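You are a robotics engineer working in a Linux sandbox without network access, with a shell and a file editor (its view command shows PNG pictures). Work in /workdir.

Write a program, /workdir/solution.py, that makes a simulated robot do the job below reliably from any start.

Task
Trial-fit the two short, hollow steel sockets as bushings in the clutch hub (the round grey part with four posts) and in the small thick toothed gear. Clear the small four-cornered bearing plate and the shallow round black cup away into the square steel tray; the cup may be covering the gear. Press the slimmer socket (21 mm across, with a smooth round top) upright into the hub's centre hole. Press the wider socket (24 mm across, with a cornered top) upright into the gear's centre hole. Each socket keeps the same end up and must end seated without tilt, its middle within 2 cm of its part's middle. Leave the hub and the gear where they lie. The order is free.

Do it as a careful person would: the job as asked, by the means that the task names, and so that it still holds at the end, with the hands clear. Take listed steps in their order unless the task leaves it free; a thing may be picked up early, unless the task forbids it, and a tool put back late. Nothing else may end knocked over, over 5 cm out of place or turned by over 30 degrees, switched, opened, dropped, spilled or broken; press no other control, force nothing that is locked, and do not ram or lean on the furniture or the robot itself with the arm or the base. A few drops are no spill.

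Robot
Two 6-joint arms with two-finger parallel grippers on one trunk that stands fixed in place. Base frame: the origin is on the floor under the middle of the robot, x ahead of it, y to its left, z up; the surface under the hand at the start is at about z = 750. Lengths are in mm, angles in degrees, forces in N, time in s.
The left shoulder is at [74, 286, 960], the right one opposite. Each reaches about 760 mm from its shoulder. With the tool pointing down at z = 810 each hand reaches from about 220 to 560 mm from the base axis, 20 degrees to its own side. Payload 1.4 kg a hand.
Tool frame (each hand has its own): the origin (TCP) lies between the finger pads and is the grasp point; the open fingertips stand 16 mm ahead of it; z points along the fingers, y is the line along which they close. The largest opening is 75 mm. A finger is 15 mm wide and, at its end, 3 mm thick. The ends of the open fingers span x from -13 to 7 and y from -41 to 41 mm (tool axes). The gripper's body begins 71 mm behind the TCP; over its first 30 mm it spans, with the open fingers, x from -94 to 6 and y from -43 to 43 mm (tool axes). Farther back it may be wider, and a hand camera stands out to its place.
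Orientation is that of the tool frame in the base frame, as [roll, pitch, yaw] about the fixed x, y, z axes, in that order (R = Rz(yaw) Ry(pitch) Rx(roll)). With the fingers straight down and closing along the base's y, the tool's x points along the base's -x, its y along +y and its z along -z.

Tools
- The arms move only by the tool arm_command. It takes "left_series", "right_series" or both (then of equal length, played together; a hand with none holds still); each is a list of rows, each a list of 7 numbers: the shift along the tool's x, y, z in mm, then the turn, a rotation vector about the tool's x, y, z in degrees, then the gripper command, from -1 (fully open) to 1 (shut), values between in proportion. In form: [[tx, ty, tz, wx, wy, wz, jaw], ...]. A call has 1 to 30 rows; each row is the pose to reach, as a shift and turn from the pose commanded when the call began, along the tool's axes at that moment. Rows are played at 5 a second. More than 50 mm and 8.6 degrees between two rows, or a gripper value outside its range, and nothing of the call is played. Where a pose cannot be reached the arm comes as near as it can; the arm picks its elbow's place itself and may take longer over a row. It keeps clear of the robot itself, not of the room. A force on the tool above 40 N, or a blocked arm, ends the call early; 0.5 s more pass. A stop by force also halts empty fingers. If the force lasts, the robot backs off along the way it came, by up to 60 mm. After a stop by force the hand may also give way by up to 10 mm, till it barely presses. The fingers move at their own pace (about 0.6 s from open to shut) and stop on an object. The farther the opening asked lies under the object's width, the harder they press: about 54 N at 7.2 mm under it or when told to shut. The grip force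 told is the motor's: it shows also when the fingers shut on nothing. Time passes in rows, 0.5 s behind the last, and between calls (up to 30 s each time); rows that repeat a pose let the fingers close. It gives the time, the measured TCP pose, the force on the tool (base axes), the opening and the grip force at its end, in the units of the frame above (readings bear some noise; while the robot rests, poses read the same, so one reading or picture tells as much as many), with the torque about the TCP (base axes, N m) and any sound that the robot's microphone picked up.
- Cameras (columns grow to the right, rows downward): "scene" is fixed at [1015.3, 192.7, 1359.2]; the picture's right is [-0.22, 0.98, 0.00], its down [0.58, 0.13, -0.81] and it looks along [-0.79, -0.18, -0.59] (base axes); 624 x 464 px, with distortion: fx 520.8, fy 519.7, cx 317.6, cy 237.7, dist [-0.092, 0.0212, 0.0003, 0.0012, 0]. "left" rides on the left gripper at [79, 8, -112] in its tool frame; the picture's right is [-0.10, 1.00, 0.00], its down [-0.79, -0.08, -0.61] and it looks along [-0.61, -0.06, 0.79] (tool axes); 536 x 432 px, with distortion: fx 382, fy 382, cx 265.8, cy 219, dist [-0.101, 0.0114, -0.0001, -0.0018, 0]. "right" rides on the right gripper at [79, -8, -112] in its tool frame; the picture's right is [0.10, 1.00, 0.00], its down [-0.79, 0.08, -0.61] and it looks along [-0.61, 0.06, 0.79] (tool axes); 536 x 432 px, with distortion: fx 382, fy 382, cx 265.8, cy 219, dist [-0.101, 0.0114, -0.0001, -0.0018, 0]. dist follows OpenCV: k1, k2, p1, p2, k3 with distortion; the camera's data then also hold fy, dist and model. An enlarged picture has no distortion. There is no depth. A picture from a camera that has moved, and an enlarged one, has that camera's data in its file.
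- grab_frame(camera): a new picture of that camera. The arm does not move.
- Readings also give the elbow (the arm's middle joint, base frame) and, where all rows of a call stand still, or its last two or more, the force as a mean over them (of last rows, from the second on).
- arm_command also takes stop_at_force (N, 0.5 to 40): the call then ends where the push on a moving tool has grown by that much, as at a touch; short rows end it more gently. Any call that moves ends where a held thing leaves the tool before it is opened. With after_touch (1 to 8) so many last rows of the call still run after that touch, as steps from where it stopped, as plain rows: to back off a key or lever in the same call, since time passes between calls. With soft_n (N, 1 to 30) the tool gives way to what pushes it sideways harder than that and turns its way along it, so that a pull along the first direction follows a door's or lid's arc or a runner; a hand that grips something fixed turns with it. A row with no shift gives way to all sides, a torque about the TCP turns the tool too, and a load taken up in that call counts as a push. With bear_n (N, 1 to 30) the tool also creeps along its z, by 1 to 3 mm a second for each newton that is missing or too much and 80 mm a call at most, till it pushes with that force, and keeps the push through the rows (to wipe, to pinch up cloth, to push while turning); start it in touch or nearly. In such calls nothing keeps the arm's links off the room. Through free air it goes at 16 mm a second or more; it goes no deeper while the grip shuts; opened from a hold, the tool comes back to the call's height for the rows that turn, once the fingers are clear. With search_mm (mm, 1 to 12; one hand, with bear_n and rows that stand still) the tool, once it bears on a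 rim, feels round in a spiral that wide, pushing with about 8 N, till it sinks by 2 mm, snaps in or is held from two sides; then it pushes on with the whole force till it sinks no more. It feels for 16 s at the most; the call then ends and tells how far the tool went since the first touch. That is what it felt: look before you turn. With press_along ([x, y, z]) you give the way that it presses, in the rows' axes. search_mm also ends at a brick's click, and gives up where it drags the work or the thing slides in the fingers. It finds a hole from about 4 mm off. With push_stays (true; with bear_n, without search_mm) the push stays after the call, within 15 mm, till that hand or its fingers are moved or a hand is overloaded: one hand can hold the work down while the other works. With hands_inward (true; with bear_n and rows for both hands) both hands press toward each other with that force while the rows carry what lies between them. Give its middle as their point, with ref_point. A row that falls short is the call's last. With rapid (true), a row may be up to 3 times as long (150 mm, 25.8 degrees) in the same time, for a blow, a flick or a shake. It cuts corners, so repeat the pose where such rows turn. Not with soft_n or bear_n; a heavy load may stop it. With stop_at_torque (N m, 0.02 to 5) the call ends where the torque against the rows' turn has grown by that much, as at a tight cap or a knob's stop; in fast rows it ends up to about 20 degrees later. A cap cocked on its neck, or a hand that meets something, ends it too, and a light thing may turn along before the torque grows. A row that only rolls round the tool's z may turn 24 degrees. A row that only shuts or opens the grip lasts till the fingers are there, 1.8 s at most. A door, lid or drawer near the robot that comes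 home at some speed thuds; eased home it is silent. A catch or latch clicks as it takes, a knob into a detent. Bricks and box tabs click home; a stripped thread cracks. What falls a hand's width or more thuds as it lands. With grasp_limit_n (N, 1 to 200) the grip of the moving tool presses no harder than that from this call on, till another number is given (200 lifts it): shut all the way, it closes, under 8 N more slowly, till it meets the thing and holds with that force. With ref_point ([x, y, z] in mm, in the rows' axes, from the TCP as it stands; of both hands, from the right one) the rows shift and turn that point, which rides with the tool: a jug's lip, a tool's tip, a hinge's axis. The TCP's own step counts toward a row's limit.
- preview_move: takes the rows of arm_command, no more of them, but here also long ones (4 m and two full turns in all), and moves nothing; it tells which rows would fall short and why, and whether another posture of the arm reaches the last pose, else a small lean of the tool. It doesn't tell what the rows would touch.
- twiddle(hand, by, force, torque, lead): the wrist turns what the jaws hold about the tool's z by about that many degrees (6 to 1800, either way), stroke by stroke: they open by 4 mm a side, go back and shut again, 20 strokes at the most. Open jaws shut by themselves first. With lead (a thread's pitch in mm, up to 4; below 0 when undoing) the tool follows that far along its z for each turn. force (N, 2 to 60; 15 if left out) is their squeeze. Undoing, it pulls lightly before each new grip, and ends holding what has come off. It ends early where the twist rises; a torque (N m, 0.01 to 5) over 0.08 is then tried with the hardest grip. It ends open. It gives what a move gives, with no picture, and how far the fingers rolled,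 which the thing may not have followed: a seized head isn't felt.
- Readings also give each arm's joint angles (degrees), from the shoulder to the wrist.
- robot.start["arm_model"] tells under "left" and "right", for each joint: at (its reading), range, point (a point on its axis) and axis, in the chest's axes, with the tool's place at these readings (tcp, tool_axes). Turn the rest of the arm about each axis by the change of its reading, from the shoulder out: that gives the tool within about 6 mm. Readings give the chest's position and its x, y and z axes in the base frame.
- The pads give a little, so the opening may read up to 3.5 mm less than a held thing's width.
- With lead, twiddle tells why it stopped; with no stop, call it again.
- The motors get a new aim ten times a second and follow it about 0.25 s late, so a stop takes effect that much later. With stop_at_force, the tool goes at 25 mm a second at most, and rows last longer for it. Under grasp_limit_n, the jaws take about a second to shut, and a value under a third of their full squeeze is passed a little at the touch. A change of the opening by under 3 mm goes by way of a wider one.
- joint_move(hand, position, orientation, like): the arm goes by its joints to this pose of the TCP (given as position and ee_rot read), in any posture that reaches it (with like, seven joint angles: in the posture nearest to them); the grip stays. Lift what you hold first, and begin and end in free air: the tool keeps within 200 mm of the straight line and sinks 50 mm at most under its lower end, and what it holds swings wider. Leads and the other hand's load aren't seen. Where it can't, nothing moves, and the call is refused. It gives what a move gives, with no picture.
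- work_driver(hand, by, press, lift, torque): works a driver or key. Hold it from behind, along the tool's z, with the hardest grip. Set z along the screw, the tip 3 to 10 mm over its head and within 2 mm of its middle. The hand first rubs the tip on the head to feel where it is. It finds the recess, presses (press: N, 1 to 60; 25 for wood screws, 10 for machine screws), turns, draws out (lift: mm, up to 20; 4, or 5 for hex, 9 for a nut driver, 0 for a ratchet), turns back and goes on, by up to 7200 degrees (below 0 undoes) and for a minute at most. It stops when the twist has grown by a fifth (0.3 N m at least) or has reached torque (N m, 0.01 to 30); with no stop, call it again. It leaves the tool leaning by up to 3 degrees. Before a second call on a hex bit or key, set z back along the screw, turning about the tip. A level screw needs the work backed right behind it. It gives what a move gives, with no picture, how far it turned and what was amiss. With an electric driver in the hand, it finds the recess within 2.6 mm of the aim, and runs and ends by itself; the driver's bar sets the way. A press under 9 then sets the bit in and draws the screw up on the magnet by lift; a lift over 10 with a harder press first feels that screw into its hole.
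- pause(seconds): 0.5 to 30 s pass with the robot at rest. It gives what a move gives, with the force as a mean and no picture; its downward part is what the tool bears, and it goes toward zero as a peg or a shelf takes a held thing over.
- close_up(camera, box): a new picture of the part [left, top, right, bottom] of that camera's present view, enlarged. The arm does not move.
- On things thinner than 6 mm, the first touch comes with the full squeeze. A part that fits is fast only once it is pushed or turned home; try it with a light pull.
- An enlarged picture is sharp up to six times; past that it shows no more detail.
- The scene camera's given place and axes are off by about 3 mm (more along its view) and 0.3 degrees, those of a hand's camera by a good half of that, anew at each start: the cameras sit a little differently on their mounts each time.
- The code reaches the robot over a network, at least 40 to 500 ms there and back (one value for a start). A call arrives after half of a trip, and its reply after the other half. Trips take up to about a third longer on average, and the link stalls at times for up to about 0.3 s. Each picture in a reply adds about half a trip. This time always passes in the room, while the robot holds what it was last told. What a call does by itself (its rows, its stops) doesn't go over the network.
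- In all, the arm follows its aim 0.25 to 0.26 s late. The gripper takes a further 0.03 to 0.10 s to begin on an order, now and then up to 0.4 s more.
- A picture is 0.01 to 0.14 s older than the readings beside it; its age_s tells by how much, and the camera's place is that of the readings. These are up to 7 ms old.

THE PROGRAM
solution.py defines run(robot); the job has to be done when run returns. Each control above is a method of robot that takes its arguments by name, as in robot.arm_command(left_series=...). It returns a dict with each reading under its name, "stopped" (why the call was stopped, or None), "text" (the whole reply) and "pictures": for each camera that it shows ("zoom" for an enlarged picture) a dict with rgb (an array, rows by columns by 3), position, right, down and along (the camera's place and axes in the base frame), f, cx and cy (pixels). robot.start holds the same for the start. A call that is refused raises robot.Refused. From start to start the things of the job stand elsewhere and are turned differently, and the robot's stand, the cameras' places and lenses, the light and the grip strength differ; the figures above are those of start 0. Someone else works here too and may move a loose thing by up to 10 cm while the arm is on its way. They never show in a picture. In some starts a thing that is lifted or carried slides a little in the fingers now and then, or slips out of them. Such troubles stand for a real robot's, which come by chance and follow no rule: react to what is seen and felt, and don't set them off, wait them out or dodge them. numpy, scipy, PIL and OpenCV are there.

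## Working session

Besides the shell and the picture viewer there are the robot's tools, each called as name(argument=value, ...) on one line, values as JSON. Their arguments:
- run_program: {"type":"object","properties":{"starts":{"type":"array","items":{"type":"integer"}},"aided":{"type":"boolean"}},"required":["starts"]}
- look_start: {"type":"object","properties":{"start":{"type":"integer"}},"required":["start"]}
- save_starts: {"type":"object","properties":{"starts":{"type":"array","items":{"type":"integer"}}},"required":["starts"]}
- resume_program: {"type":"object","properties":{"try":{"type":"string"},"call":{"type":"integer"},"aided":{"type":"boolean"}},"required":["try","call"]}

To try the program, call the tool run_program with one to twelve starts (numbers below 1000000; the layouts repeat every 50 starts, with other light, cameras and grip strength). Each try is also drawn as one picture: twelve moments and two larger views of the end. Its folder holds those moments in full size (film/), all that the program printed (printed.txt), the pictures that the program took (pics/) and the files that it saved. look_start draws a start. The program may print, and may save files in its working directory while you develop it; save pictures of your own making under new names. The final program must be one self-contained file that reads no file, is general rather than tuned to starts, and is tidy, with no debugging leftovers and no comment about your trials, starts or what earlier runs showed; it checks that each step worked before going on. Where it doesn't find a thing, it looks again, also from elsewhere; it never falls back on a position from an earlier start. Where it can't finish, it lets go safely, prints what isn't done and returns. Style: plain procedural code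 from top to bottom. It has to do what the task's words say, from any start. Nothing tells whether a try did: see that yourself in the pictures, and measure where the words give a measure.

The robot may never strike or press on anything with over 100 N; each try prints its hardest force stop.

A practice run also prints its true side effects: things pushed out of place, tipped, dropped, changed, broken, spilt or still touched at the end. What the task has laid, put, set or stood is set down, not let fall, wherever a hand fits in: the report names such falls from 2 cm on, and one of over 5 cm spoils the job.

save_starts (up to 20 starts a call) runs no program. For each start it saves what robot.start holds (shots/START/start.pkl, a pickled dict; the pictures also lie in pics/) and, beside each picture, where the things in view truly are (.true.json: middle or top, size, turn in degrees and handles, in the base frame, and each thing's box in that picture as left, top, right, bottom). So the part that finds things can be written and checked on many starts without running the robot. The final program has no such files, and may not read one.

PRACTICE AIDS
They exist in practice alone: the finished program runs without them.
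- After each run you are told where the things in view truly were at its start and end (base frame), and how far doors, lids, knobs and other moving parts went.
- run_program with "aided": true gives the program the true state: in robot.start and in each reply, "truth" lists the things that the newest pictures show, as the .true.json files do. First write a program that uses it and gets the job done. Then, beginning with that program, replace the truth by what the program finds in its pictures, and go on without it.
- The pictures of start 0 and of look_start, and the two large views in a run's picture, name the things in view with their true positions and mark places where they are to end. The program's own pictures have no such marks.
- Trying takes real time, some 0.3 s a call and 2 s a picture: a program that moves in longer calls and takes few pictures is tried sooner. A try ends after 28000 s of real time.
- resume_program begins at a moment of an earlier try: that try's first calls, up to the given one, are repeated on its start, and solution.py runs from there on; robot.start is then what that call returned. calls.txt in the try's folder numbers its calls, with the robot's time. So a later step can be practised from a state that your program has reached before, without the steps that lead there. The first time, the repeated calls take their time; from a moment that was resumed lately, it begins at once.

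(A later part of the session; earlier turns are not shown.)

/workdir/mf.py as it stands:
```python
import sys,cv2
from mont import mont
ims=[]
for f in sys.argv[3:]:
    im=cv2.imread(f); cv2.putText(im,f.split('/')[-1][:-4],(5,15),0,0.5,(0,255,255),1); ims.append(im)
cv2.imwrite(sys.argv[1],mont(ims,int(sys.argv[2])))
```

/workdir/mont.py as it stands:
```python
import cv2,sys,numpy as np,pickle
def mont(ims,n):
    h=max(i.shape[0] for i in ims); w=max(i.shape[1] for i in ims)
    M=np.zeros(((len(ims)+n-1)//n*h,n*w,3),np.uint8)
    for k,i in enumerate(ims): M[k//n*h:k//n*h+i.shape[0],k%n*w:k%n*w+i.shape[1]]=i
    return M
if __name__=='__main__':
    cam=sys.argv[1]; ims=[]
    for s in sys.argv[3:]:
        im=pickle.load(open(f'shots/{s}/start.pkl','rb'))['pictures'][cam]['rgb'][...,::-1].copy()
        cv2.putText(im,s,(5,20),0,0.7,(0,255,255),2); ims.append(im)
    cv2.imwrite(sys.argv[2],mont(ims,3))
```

```bash
cd /workdir; cat runs/007_start0/log.txt | cut -c1-220
```

```text
      TRUE plate [600.0, -31.0, 756.0] -90.0 0 [750.0, 762.0]
      TRUE tray [378.0, 172.0, 770.0] 34.0 0 [750.0, 790.0]
      TRUE slim [286.0, -55.0, 764.0] -41.0 0 [750.0, 778.0]
      TRUE hub [429.0, -39.0, 766.0] 176.0 0 [750.0, 782.0]
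      TRUE cup [410.0, -160.0, 772.0] -90.0 0 [765.0, 779.0]
      TRUE wide [291.0, -195.0, 764.0] 52.0 0 [750.0, 778.0]
      TRUE gear [410.0, -160.0, 757.0] -90.0 0 [750.0, 765.0]
      TRUE stool [616.0, 303.0, 833.0] -90.0 0 [750.0, 917.0]
{'pos': array([  0.2,  -7.9, 141.9]), 'rot': array([[-0.1,  1. , -0. ],
       [-0.8, -0.1, -0.6],
       [-0.6, -0.1,  0.8]]), 'score': 0.8816383404847322}
  #3 t7 l 30 [214.4, 532.9, 1009.7] F [3.9, 2.7, 1.4] gap 74.9 0.1  
  #4 t8 l 4 [132.2, 568.7, 1008.7] F [-0.1, 0.4, 0.8] gap 74.9 0.2  
{'pos': array([ -1.5,  -7. , 136.2]), 'rot': array([[ 0.1,  1. ,  0. ],
       [-0.8,  0.1, -0.6],
       [-0.6,  0.1,  0.8]]), 'score': 0.8073968907687318}
  #7 t14 r 27 [131.6, -570.2, 1009.1] F [-1.2, 2.9, -1.1] gap 74.9 0.0  
off [-8.1 -0.1  0. ]
  #25 t26 r 30 [394.3, -159.6, 839.8] F [-0.6, 1.1, 2.5] gap 74.9 0.0  
    look pic 22 r 245 tool [ 382.  -155.8  846.2] [ 19.7 -23.6   1.2] shift [-12.3   3.8   6.4] [ 0.3 -3.9  2.1]
  #27 t28 r 7 [410.3, -165.9, 800.7] F [-6.8, -1.0, 0.6] gap 74.9 0.0  
    look pic 23 r 181 tool [ 397.7 -161.9  805.9] [ 22.4 -20.3  -0.3] shift [-12.6   4.    5.2] [ 0.4 -3.8  1.9]
  #29 t29 r 2 [407.6, -167.4, 800.4] F [1.0, 2.1, 0.1] gap 74.9 0.0  
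    look pic 24 r 179 tool [ 395.5 -163.3  805.4] [ 22.3 -19.7  -0.3] shift [-12.1   4.1   5. ] [ 0.5 -3.8  1.8]
  #31 t31 r 4 [408.5, -167.4, 779.7] F [-2.4, 0.2, 3.0] gap 74.9 0.1  
    look pic 25 r 132 tool [ 396.7 -163.5  785.1] [ 22.1 -19.8   0. ] shift [-11.8   3.9   5.4] [ 0.5 -3.9  1.8]
  #33 t32 r 2 [407.0, -166.0, 777.4] F [2.6, 1.2, -1.1] gap 74.9 0.1  
    look pic 26 r 130 tool [ 395.4 -163.9  782.4] [ 22.4 -20.1   0.2] shift [-11.6   2.1   5. ] [ 0.7 -3.8  2.2]
  #35 t33 r 2 [407.6, -164.5, 778.4] F [-1.1, -0.3, -2.6] gap 74.9 0.1  
    look pic 27 r 131 tool [ 395.9 -162.3  783.4] [ 22.1 -20.1   0.2] shift [-11.7   2.2   5. ] [ 0.5 -3.7  2. ]
  #37 t34 r 2 [408.4, -164.5, 779.4] F [-0.2, -0.9, -1.8] gap 74.9 0.1  
    look pic 28 r 134 tool [ 396.6 -161.7  784.8] [ 22.3 -20.3  -0.1] shift [-11.8   2.8   5.4] [ 0.5 -3.8  2.1]
  #39 t36 r 2 [408.6, -165.4, 780.8] F [-1.4, -0.7, -1.2] gap 74.9 0.1  
    look pic 29 r 138 tool [ 396.4 -161.7  785.8] [ 22.3 -20.   -0.1] shift [-12.2   3.7   5. ] [ 0.5 -3.8  2. ]
  #41 t37 r 2 [406.5, -166.5, 778.4] F [1.1, 1.6, 0.8] gap 74.9 0.1  
    look pic 30 r 130 tool [ 394.4 -162.7  783.6] [ 22.3 -19.9  -0.1] shift [-12.1   3.8   5.2] [ 0.5 -3.8  1.9]
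  #43 t38 r 3 [406.6, -166.5, 778.4] F [0.1, 0.8, 0.5] gap 54.7 54.6  
      TRUE cup [410.0, -159.0, 772.0] -90.0 0 [765.0, 779.0]
  #44 t41 r 8 [405.5, -168.3, 831.1] F [-0.1, 0.7, -4.2] gap 54.7 54.2  
      TRUE cup [408.0, -162.0, 824.0] -90.0 1 [816.0, 831.0]
    look pic 31 r 145 tool [ 393.2 -164.9  835.6] [ 22.2 -19.1   0.1] shift [-12.3   3.4   4.5] [ 0.6 -3.8  2. ]
  #46 t45 r 14 [357.0, 133.2, 831.2] F [-8.2, -12.1, -1.7] gap 54.7 53.8  
      TRUE cup [352.0, 147.0, 819.0] -56.0 1 [811.0, 827.0]
    look pic 32 r 36 tool [336.  141.7 825.9] [ 56.1 -21.4  -0.9] shift [-21.    8.5  -5.3] [ 1.8 -5.4  2.4]
  #48 t47 r 8 [370.1, 130.9, 783.6] F [-6.0, -8.4, 0.2] gap 54.7 53.9  
      TRUE cup [364.0, 144.0, 772.0] -55.0 2 [764.0, 780.0]
    look pic 33 r None tool [349.1 139.4 778.3] [ 56.7 -20.5  -0.4] shift [-21.    8.5  -5.3] [ 1.8 -5.4  2.4]
  #50 t48 r 2 [368.0, 127.2, 782.7] F [2.8, 4.8, -1.1] gap 54.7 54.1  
      TRUE cup [362.0, 140.0, 770.0] -55.0 3 [761.0, 779.0]
    look pic 34 r None tool [347.  135.7 777.4] [ 56.8 -19.7   0.1] shift [-21.    8.5  -5.3] [ 1.8 -5.4  2.4]
  #52 t50 r 2 [367.7, 130.1, 779.7] F [-2.1, -2.2, 0.8] gap 54.7 54.4  
      TRUE cup [364.0, 142.0, 768.0] -55.0 2 [759.0, 776.0]
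    look pic 35 r None tool [346.7 138.6 774.4] [ 56.5 -20.1   0. ] shift [-21.    8.5  -5.3] [ 1.8 -5.4  2.4]
  #54 t52 r 3 [367.3, 129.4, 776.7] F [-1.4, -3.0, -0.1] gap 65.9 0.1  
      TRUE cup [363.0, 142.0, 761.0] -55.0 0 [754.0, 769.0]
  #55 t54 r 10 [371.0, 129.0, 842.9] F [6.5, 9.2, -0.3] gap 65.9 0.0  
  #56 t58 r 14 [419.8, -169.4, 841.2] F [7.4, 2.6, -0.8] gap 44.8 0.1  
  #57 t59 r 4 [422.5, -168.8, 823.4] F [1.1, 0.6, 2.2] gap 44.8 0.0  
    look pic 36 r 134 tool [ 410.7 -164.9  822.7] [22.6  1.   1.1] shift [-11.8   3.9  -0.7] [ 0.7 -4.1  2. ]
  #59 t61 r 3 [411.4, -163.3, 816.1] F [5.1, 1.6, -0.7] gap 44.8 0.0  
    look pic 37 r 136 tool [ 399.7 -160.3  815.5] [22.   0.1  0.6] shift [-11.7   3.   -0.6] [ 0.4 -3.9  2.2]
pic 38
  #62 t63 r 6 [294.6, -197.7, 837.2] F [4.3, 1.2, -0.3] gap 44.8 0.0  
  #63 t65 r 6 [293.8, -198.2, 805.0] F [-0.7, -0.1, 3.7] gap 44.8 0.0  
    look pic 39 r 110 tool [ 281.4 -194.2  804.8] [25.1 -0.6 -0.4] shift [-12.4   4.   -0.2] [ 0.6 -4.1  2.2]
  #65 t66 r 2 [292.7, -199.1, 802.4] F [-2.7, -1.3, -0.1] gap 44.8 0.1  
    look pic 40 r 83 tool [ 280.  -194.8  801.6] [25.3  0.3  0. ] shift [-12.7   4.3  -0.8] [ 0.7 -4.2  2. ]
  #67 t68 r 2 [298.1, -198.7, 806.2] F [-1.0, 0.3, -1.3] gap 44.8 0.0  
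    look pic 41 r 113 tool [ 285.4 -194.   805.7] [25.1 -0.1 -0. ] shift [-12.7   4.7  -0.5] [ 0.6 -4.2  2.1]
  #69 t69 r 2 [297.4, -198.7, 805.5] F [2.9, 1.2, -1.3] gap 44.8 0.0  
    look pic 42 r 109 tool [ 284.5 -194.5  805.1] [25.2 -0.1  0. ] shift [-12.9   4.2  -0.4] [ 0.7 -4.2  2. ]
  #71 t70 r 2 [295.0, -199.0, 804.1] F [3.2, 0.4, -0.9] gap 44.8 0.0  
    look pic 43 r 97 tool [ 282.5 -195.4  804. ] [25.2  0.1 -0. ] shift [-12.5   3.6  -0.1] [ 0.7 -4.1  2.3]
wide [ 280.6 -195.7  750. ] [ 282.9 -195.1  750. ] 0.6956953451794967 pic 46
  #76 t72 r 4 [293.0, -199.6, 781.8] F [-0.1, -0.1, 2.7] gap 44.8 0.0  
    look pic 47 r 58 tool [ 281.  -196.3  781.3] [25.3 -0.2  0.1] shift [-12.    3.3  -0.5] [ 0.6 -4.2  2.3]
  #78 t73 r 2 [292.6, -198.6, 782.4] F [0.7, -0.7, 0.2] gap 44.8 0.0  
    look pic 48 r 59 tool [ 280.7 -195.4  781.8] [25.1  0.1  0.1] shift [-11.9   3.2  -0.6] [ 0.5 -4.2  2.3]
  #81 t75 r 3 [292.3, -198.1, 782.4] F [-0.5, -1.1, 0.2] gap 22.7 54.4  
      TRUE wide [290.0, -194.0, 764.0] 52.0 0 [750.0, 778.0]
    look pic 50 r 94 tool [ 280.7 -194.8  781.5] [25.1  0.1  0. ] shift [-11.6   3.3  -0.9] [ 0.6 -4.2  2.2]
  #84 t78 r 8 [293.0, -199.1, 832.4] F [-1.0, -0.6, -2.4] gap 22.7 54.2  
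      TRUE wide [290.0, -194.0, 814.0] 52.0 0 [800.0, 828.0]
    look pic 52 r 185 tool [ 280.1 -194.6  831.8] [25.  -0.2 -0.1] shift [-12.9   4.5  -0.6] [ 0.7 -4.2  2.3]
held [-0.1  0.8  1.4] [-2.2  0.6 57.3] 0.7416080231755996 pic 53
  #87 t80 r 6 [412.5, -164.5, 834.2] F [-8.7, -3.0, -0.4] gap 22.7 53.8  
      TRUE wide [410.0, -159.0, 816.0] 49.0 0 [802.0, 830.0]
    look pic 54 r 164 tool [ 400.9 -159.7  833.7] [22.   0.2  0.1] shift [-11.6   4.8  -0.5] [ 0.8 -4.3  2.1]
  #89 t82 r 6 [412.6, -164.9, 803.3] F [-0.1, 0.8, 2.3] gap 22.7 54.0  
      TRUE wide [409.0, -160.0, 785.0] 50.0 0 [771.0, 799.0]
    look pic 55 r 95 tool [ 400.8 -160.7  802.9] [22.5 -0.1  0.3] shift [-11.8   4.2  -0.4] [ 0.7 -4.   2.1]
  #91 t83 r 2 [411.7, -164.1, 800.6] F [-0.5, 0.5, 2.4] gap 22.7 54.6  
      TRUE wide [409.0, -160.0, 782.0] 49.0 0 [768.0, 796.0]
    look pic 56 r 108 tool [ 400.2 -160.5  799.8] [21.9 -0.3 -0. ] shift [-11.5   3.6  -0.8] [ 0.8 -4.1  2.4]
  #93 t84 r 2 [411.2, -163.6, 799.5] F [0.8, 0.3, 0.1] gap 22.7 53.6  
      TRUE wide [409.0, -160.0, 781.0] 50.0 0 [767.0, 795.0]
    look pic 57 r 98 tool [ 400.  -161.   798.6] [22.3  0.4  0.1] shift [-11.2   2.6  -0.9] [ 0.6 -4.   2.4]
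  #95 t86 r 2 [411.0, -163.2, 799.7] F [5.5, 0.9, -1.5] gap 22.7 54.3  
      TRUE wide [408.0, -160.0, 781.0] 49.0 0 [767.0, 795.0]
    look pic 58 r 104 tool [ 399.6 -160.2  798.6] [21.9  0.  -0. ] shift [-11.4   3.   -1.1] [ 0.7 -4.   2.4]
  #97 t87 r 2 [410.9, -163.6, 800.7] F [-0.4, -0.7, -2.5] gap 22.7 54.2  
      TRUE wide [408.0, -160.0, 782.0] 50.0 0 [768.0, 796.0]
    look pic 59 r 109 tool [ 399.6 -160.3  799.8] [22.1  0.2 -0. ] shift [-11.3   3.3  -0.9] [ 0.7 -4.   2.5]
  #99 t88 r 2 [412.8, -164.6, 801.8] F [-5.2, -1.7, -1.4] gap 22.7 54.1  
      TRUE wide [410.0, -159.0, 783.0] 50.0 0 [769.0, 797.0]
    look pic 60 r 93 tool [ 401.  -160.3  801.1] [22.6 -0.1  0.2] shift [-11.8   4.3  -0.7] [ 0.6 -4.   2.1]
RESUME 100
  #101 t89 r 2 [413.0, -163.1, 799.4] F [1.6, 0.3, 2.0] gap 22.7 53.9  
      TRUE wide [410.0, -159.0, 781.0] 49.0 1 [767.0, 795.0]
    look pic 61 r 111 tool [ 401.3 -160.   798.9] [22.  -0.5 -0.2] shift [-11.7   3.1  -0.5] [ 0.6 -4.   2.4]
   bottom [ 409.6 -160.8  767.4]
  #103 t91 r 2 [412.4, -164.5, 798.7] F [-7.9, -2.4, 0.8] gap 22.7 53.9  
      TRUE wide [410.0, -159.0, 780.0] 50.0 0 [766.0, 795.0]
    look pic 62 r 103 tool [ 400.7 -159.7  798.2] [22.4 -0.4  0. ] shift [-11.7   4.8  -0.5] [ 0.8 -4.2  2.2]
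   bottom [ 408.9 -160.4  766.7]
  #105 t92 r 2 [412.0, -164.8, 796.9] F [-4.1, -1.7, 0.2] gap 22.7 54.2  
      TRUE wide [409.0, -159.0, 779.0] 50.0 0 [765.0, 793.0]
    look pic 63 r 88 tool [ 400.2 -160.2  796.3] [22.4  0.   0.2] shift [-11.8   4.6  -0.6] [ 0.7 -4.1  2.1]
   bottom [ 408.1 -160.9  764.8]
  #107 t93 r 2 [412.2, -164.8, 796.7] F [1.0, 1.3, 3.8] gap 22.7 54.3  
      TRUE wide [409.0, -160.0, 779.0] 50.0 0 [765.0, 793.0]
    look pic 64 r 93 tool [ 400.1 -160.1  796.3] [22.2 -0.   0. ] shift [-12.1   4.7  -0.4] [ 0.7 -4.   2.2]
   bottom [ 408.  -160.8  764.8]
  #109 t94 r 2 [412.1, -164.8, 796.6] F [1.8, 0.0, 4.7] gap 22.7 54.4  
    look pic 65 r 100 tool [ 400.1 -160.1  796.3] [22.2  0.   0.1] shift [-12.    4.7  -0.3] [ 0.6 -4.   2.2]
   bottom [ 408.  -160.9  764.8]
  #111 t96 r 2 [412.1, -164.9, 796.6] F [1.6, 0.8, 6.0] gap 22.7 53.8  
    look pic 66 r 91 tool [ 400.  -160.1  796.3] [22.2 -0.   0. ] shift [-12.1   4.8  -0.3] [ 0.7 -4.   2.2]
   bottom [ 408.  -160.9  764.8]
  #113 t97 r 2 [412.2, -165.1, 796.5] F [2.4, 1.0, 7.4] gap 22.7 53.5  
    look pic 67 r 95 tool [ 400.  -160.2  796.3] [22.2 -0.   0. ] shift [-12.2   4.9  -0.2] [ 0.7 -4.   2.1]
   bottom [ 408.  -161.   764.8]
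  #115 t98 r 2 [412.2, -165.2, 796.5] F [2.7, 2.0, 8.0] gap 22.7 54.3  
    look pic 68 r 87 tool [ 400.1 -160.3  796.2] [22.2 -0.   0.1] shift [-12.1   4.9  -0.3] [ 0.6 -4.   2.1]
   bottom [ 408.  -161.   764.8]
  #117 t100 r 2 [412.1, -165.1, 796.4] F [2.6, 1.4, 9.6] gap 22.7 53.7  
    look pic 69 r 92 tool [ 400.1 -160.3  796.3] [22.2  0.   0.2] shift [-12.    4.8  -0.1] [ 0.7 -4.   2.1]
   bottom [ 408.  -161.1  764.8]
  #119 t101 r 2 [412.0, -164.7, 796.4] F [2.3, 0.6, 10.0] gap 22.7 54.2  
    look pic 70 r 97 tool [ 400.1 -160.3  796.2] [22.2 -0.   0.1] shift [-11.9   4.4  -0.2] [ 0.7 -4.   2.1]
   bottom [ 408.  -161.   764.7]
pic 72
  #123 t104 r 10 [411.8, -164.6, 795.9] F [2.1, 1.0, 22.7] gap 22.7 53.8 {'bear_n': 25} 
      TRUE wide [409.0, -160.0, 778.0] 50.0 0 [764.0, 792.0]
    look pic 73 r 97 tool [ 400.  -160.3  796.2] [22.1 -0.1  0.1] shift [-11.8   4.3   0.3] [ 0.7 -4.1  2.1]
   bottom [ 408.  -161.   764.7]
  #125 t106 r 3 [415.0, -163.9, 780.8] F [3.5, 0.2, 17.0] gap 39.7 0.0  
      TRUE wide [413.0, -162.0, 773.0] 51.0 31 [755.0, 791.0]
  #126 t108 r 10 [404.3, -168.7, 805.6] F [2.5, 1.0, -2.5] gap 39.7 0.0  
    look pic 74 r 111 tool [ 392.8 -164.6  804.1] [21.8  1.5  0.1] shift [-11.5   4.1  -1.5] [ 0.6 -4.1  2.1]
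pic 75
  #129 t110 r 7 [431.1, -43.0, 834.7] F [6.7, 3.2, 0.7] gap 44.8 0.0  
  #130 t112 r 4 [433.3, -43.5, 819.1] F [-6.7, -3.5, 0.5] gap 44.8 0.0  
    look pic 76 r 144 tool [418.8 -36.9 816.9] [35.8 -0.  -0.6] shift [-14.5   6.6  -2.2] [ 0.8 -3.9  2.1]
  #132 t113 r 2 [434.7, -46.3, 816.1] F [5.6, 4.2, 0.2] gap 44.8 0.0  
    look pic 77 r 128 tool [419.9 -40.3 813. ] [35.7  0.6 -0.1] shift [-14.8   6.   -3.1] [ 1.  -3.8  2. ]
pic 78
  #135 t116 r 8 [292.5, -60.8, 835.6] F [3.7, 4.2, -1.9] gap 44.8 0.0  
  #136 t117 r 5 [290.7, -62.3, 805.0] F [-0.9, -0.3, 1.0] gap 44.8 0.1  
      TRUE slim [291.0, -136.0, 764.0] -41.0 0 [750.0, 778.0]
      TRUE slim [292.0, -142.0, 764.0] -41.0 1 [750.0, 778.0]
    look pic 79 r 89 tool [276.  -54.1 802.9] [47.8  0.6 -0.3] shift [-14.7   8.2  -2.1] [ 1.1 -3.7  2.4]
  #138 t119 r 2 [291.3, -63.9, 804.0] F [3.6, 4.9, -1.8] gap 44.8 0.0  
      TRUE slim [292.0, -142.0, 764.0] -41.0 0 [750.0, 778.0]
    look pic 80 r 88 tool [275.6 -55.1 801.6] [48.3  0.6 -0.4] shift [-15.7   8.8  -2.4] [ 1.4 -3.6  2.2]
  #140 t120 r 2 [293.2, -64.2, 805.4] F [2.2, 2.9, -1.3] gap 44.8 0.0  
    look pic 81 r 91 tool [277.6 -54.9 803.4] [48.6 -0.1 -0.2] shift [-15.6   9.3  -2. ] [ 1.3 -3.6  2.2]
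slim [279.9 -57.3 750. ] [277.9 -55.1 750. ] 0.10430332727893184 pic 84
  #145 t122 r 4 [294.6, -67.2, 782.7] F [0.4, 1.2, 1.7] gap 44.8 0.0  
    look pic 85 r 61 tool [279.3 -58.3 780.7] [47.8 -0.1  0.3] shift [-15.3   8.9  -2. ] [ 1.4 -3.7  2.1]
  #147 t123 r 2 [293.5, -66.0, 783.0] F [-2.4, -3.2, 0.0] gap 44.8 0.0  
    look pic 86 r 63 tool [279.2 -58.3 780.9] [47.5  0.2  0.1] shift [-14.3   7.7  -2.1] [ 1.2 -3.8  2.4]
  #149 t124 r 2 [294.4, -63.0, 785.0] F [0.7, -0.9, -0.3] gap 44.8 0.0  
    look pic 87 r 63 tool [280.  -55.3 782.8] [47.7 -0.1  0.1] shift [-14.4   7.7  -2.2] [ 1.1 -3.7  2.4]
  #151 t126 r 2 [295.1, -64.3, 784.4] F [2.6, 1.1, -0.8] gap 44.8 0.1  
    look pic 88 r 61 tool [279.8 -55.7 782.5] [48.  -0.1  0. ] shift [-15.3   8.6  -1.9] [ 1.2 -3.7  2.3]
  #153 t127 r 2 [293.6, -66.6, 782.5] F [2.6, 3.0, -0.4] gap 44.8 0.0  
    look pic 89 r 59 tool [278.1 -57.9 780.4] [48.1  0.3  0. ] shift [-15.5   8.7  -2.1] [ 1.3 -3.7  2.2]
  #155 t128 r 2 [295.3, -66.7, 784.0] F [-2.3, -1.3, -1.7] gap 44.8 0.0  
    look pic 90 r 62 tool [279.9 -58.3 781.8] [47.4  0.2 -0.1] shift [-15.4   8.4  -2.2] [ 1.3 -3.8  2.1]
  #158 t130 r 3 [295.8, -66.7, 784.4] F [1.0, 0.9, -2.5] gap 0.0 38.2  
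    look pic 92 r 47 tool [280.9 -57.8 781.9] [46.8  0.5 -0.2] shift [-14.9   8.9  -2.5] [ 1.2 -3.4  2.4]
  #161 t132 r 8 [294.0, -65.6, 833.4] F [0.0, -1.2, -3.0] gap 0.0 38.2  
    look pic 94 r 120 tool [279.7 -57.4 831.3] [47.9 -0.2  0.1] shift [-14.3   8.2  -2.1] [ 1.3 -3.8  2.4]
held [-0.7 -1.3  1.2] [ 0.   1.6 57.3] 0.09502815550199586 pic 95
  #164 t135 r 8 [435.8, -46.8, 838.3] F [-4.1, -1.5, -0.1] gap 0.0 38.2  
    look pic 96 r 176 tool [425.6 -37.8 840. ] [36.  -1.7  0.5] shift [-10.2   9.    1.7] [ 0.9 -4.8  1.9]
  #166 t137 r 4 [428.1, -49.7, 807.9] F [-11.2, -7.7, 0.6] gap 0.0 37.7  
    look pic 97 r 137 tool [415.5 -44.4 804.6] [35.4  2.1  0.1] shift [-12.6   5.3  -3.3] [ 0.9 -3.9  2.3]
  #168 t139 r 3 [432.3, -45.5, 817.0] F [3.7, 1.7, -1.7] gap 0.0 38.3  
    look pic 98 r 148 tool [418.6 -40.8 813.9] [36.1  1.1  0. ] shift [-13.7   4.7  -3.1] [ 0.8 -3.6  2.3]
  #170 t140 r 2 [435.2, -45.0, 819.8] F [2.0, 0.8, -1.6] gap 0.0 37.9  
    look pic 99 r 147 tool [421.  -38.9 817.5] [35.9 -0.   0. ] shift [-14.2   6.1  -2.3] [ 0.8 -3.7  2. ]
  #172 t141 r 2 [436.6, -45.2, 823.1] F [-3.1, -2.6, -2.5] gap 0.0 38.3  
    look pic 100 r 163 tool [421.8 -38.6 820.6] [35.9 -0.1 -0.1] shift [-14.8   6.6  -2.5] [ 0.8 -3.7  2.1]
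  #174 t142 r 2 [437.0, -45.2, 822.7] F [9.6, 5.9, -0.9] gap 0.0 37.7  
    look pic 101 r 156 tool [422.8 -39.3 820.1] [35.8 -0.4 -0. ] shift [-14.2   5.9  -2.6] [ 0.9 -3.6  2. ]
  #176 t144 r 2 [435.3, -47.4, 819.0] F [-3.9, -2.7, 0.7] gap 0.0 38.3  
    look pic 102 r 144 tool [421.1 -41.  817. ] [35.8  0.1  0.1] shift [-14.2   6.4  -2. ] [ 0.9 -3.8  2. ]
RESUME 177
  #178 t145 r 2 [437.6, -43.5, 819.1] F [-1.9, -0.9, 0.0] gap 0.0 38.2  
    look pic 103 r 150 tool [424.2 -38.8 816.9] [35.8 -0.6  0. ] shift [-13.4   4.7  -2.2] [ 0.8 -3.7  2.2]
   bottom [431.8 -37.6 785. ]
  #180 t146 r 2 [435.4, -43.7, 816.8] F [6.5, 3.4, 0.0] gap 0.0 38.1  
    look pic 104 r 147 tool [422.4 -38.9 814. ] [35.9 -0.3 -0. ] shift [-13.    4.8  -2.8] [ 1.  -3.6  2.2]
   bottom [429.8 -37.8 782.1]
  #182 t148 r 2 [435.9, -45.1, 814.4] F [4.0, 3.1, 0.3] gap 0.0 38.8  
    look pic 105 r 142 tool [422.1 -39.2 811.9] [35.9 -0.3  0. ] shift [-13.8   5.9  -2.5] [ 0.9 -3.6  2.1]
   bottom [429.6 -38.  780. ]
  #184 t149 r 2 [435.5, -45.4, 812.4] F [5.2, 3.5, 1.1] gap 0.0 38.4  
    look pic 106 r 146 tool [421.8 -39.6 810.1] [35.9 -0.3 -0. ] shift [-13.7   5.8  -2.3] [ 0.8 -3.7  2.1]
   bottom [429.3 -38.5 778.2]
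  #186 t150 r 2 [436.6, -46.1, 811.8] F [0.3, 0.5, 0.7] gap 0.0 37.8  
    look pic 107 r 144 tool [422.4 -39.6 809.4] [35.9 -0.4 -0. ] shift [-14.2   6.5  -2.4] [ 0.9 -3.7  2. ]
   bottom [429.9 -38.4 777.5]
  #188 t151 r 2 [435.3, -46.4, 809.0] F [-1.3, -1.1, 0.6] gap 0.0 37.7  
    look pic 108 r 137 tool [421.5 -40.5 806.7] [35.8  0.   0.1] shift [-13.8   5.9  -2.3] [ 0.9 -3.8  1.9]
   bottom [428.7 -39.4 774.8]
  #190 t153 r 2 [433.8, -45.5, 801.1] F [-11.6, -8.1, 0.8] gap 0.0 38.4  
    look pic 109 r 125 tool [421.2 -40.7 798.6] [35.7  0.5 -0.1] shift [-12.6   4.8  -2.5] [ 0.9 -3.8  2.4]
   bottom [428.3 -39.8 766.7]
  #192 t154 r 2 [434.4, -44.7, 797.0] F [8.6, 4.2, -0.4] gap 0.0 37.7  
    look pic 110 r 108 tool [421.6 -40.4 794.3] [36.1  0.  -0. ] shift [-12.8   4.3  -2.7] [ 1.  -3.6  2.4]
   bottom [428.9 -39.4 762.4]
  #194 t155 r 2 [434.4, -44.6, 793.4] F [-9.1, -6.6, 1.2] gap 0.0 37.9  
    look pic 111 r 103 tool [421.6 -39.3 791.3] [35.8 -0.3  0.1] shift [-12.8   5.3  -2.1] [ 1.  -3.8  2.2]
   bottom [429.1 -38.1 759.4]
  #196 t156 r 2 [434.9, -45.7, 791.8] F [-4.9, -2.7, 0.8] gap 0.0 37.7  
    look pic 112 r 100 tool [421.4 -39.8 789.6] [35.8 -0.1 -0. ] shift [-13.5   5.9  -2.2] [ 0.9 -3.7  2.2]
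   bottom [428.8 -38.7 757.7]
pic 114
  #200 t160 r 10 [435.3, -45.1, 785.2] F [-1.5, -1.0, 16.8] gap 0.0 38.2 {'bear_n': 25} 
    look pic 115 r 85 tool [422.8 -38.9 784.6] [35.9 -1.   0. ] shift [-12.5   6.2  -0.6] [ 0.8 -3.9  2.1]
   bottom [430.6 -37.6 752.7]
  #202 t166 r 3 [434.3, -41.8, 785.3] F [-1.0, 0.7, 16.5] gap 29.4 0.1  
      TRUE hub [428.0, -36.0, 766.0] 176.0 0 [750.0, 782.0]
  #203 t168 r 11 [430.8, -53.2, 798.4] F [-9.1, -4.7, -3.4] gap 29.4 0.0  
      TRUE hub [422.0, -48.0, 776.0] 176.0 4 [755.0, 797.0]
      TRUE hub [423.0, -48.0, 776.0] 176.0 4 [755.0, 797.0]
    look pic 116 r 94 tool [416.9 -46.5 794.9] [35.8  2.5  0.2] shift [-13.9   6.7  -3.5] [ 0.8 -4.1  2. ]
pic 117
  #206 t175 r 30 [246.3, -502.7, 1012.6] F [-5.0, 5.2, -6.8] gap 29.4 0.1  
      TRUE hub [241.0, -514.0, 993.0] 90.0 4 [971.0, 1015.0]
  #207 t177 r 6 [132.0, -569.1, 1004.2] F [-0.3, 3.2, -4.1] gap 29.4 0.1  
      TRUE hub [120.0, -584.0, 981.0] 63.0 4 [960.0, 1003.0]
```

```bash
cd /workdir; d=runs/007_start0/pics; python3 mf.py v/a.png 3 $d/038_*.png $d/046_*.png $d/044_*.png $d/049_*.png $d/053_*.png $d/071_*.png $d/032_*.png $d/034_*.png $d/078_*.png
```

```text
[ WARN:0@0.014] global loadsave.cpp:275 findDecoder imread_('runs/007_start0/pics/046_*.png'): can't open/read file: check file path/integrity
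[ WARN:0@0.021] global loadsave.cpp:275 findDecoder imread_('runs/007_start0/pics/049_*.png'): can't open/read file: check file path/integrity
[ WARN:0@0.027] global loadsave.cpp:275 findDecoder imread_('runs/007_start0/pics/071_*.png'): can't open/read file: check file path/integrity
[ WARN:0@0.027] global loadsave.cpp:275 findDecoder imread_('runs/007_start0/pics/032_*.png'): can't open/read file: check file path/integrity
[ WARN:0@0.027] global loadsave.cpp:275 findDecoder imread_('runs/007_start0/pics/034_*.png'): can't open/read file: check file path/integrity
[ WARN:0@0.027] global loadsave.cpp:275 findDecoder imread_('runs/007_start0/pics/078_*.png'): can't open/read file: check file path/integrity
Traceback (most recent call last):
  File "/workdir/mf.py", line 6, in <module>
    cv2.imwrite(sys.argv[1],mont(ims,int(sys.argv[2])))
                            ~~~~^^^^^^^^^^^^^^^^^^^^^^
  File "/workdir/mont.py", line 3, in mont
    h=max(i.shape[0] for i in ims); w=max(i.shape[1] for i in ims)
  File "/workdir/mont.py", line 3, in <genexpr>
    h=max(i.shape[0] for i in ims); w=max(i.shape[1] for i in ims)
          ^^^^^^^
AttributeError: 'NoneType' object has no attribute 'shape'
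```

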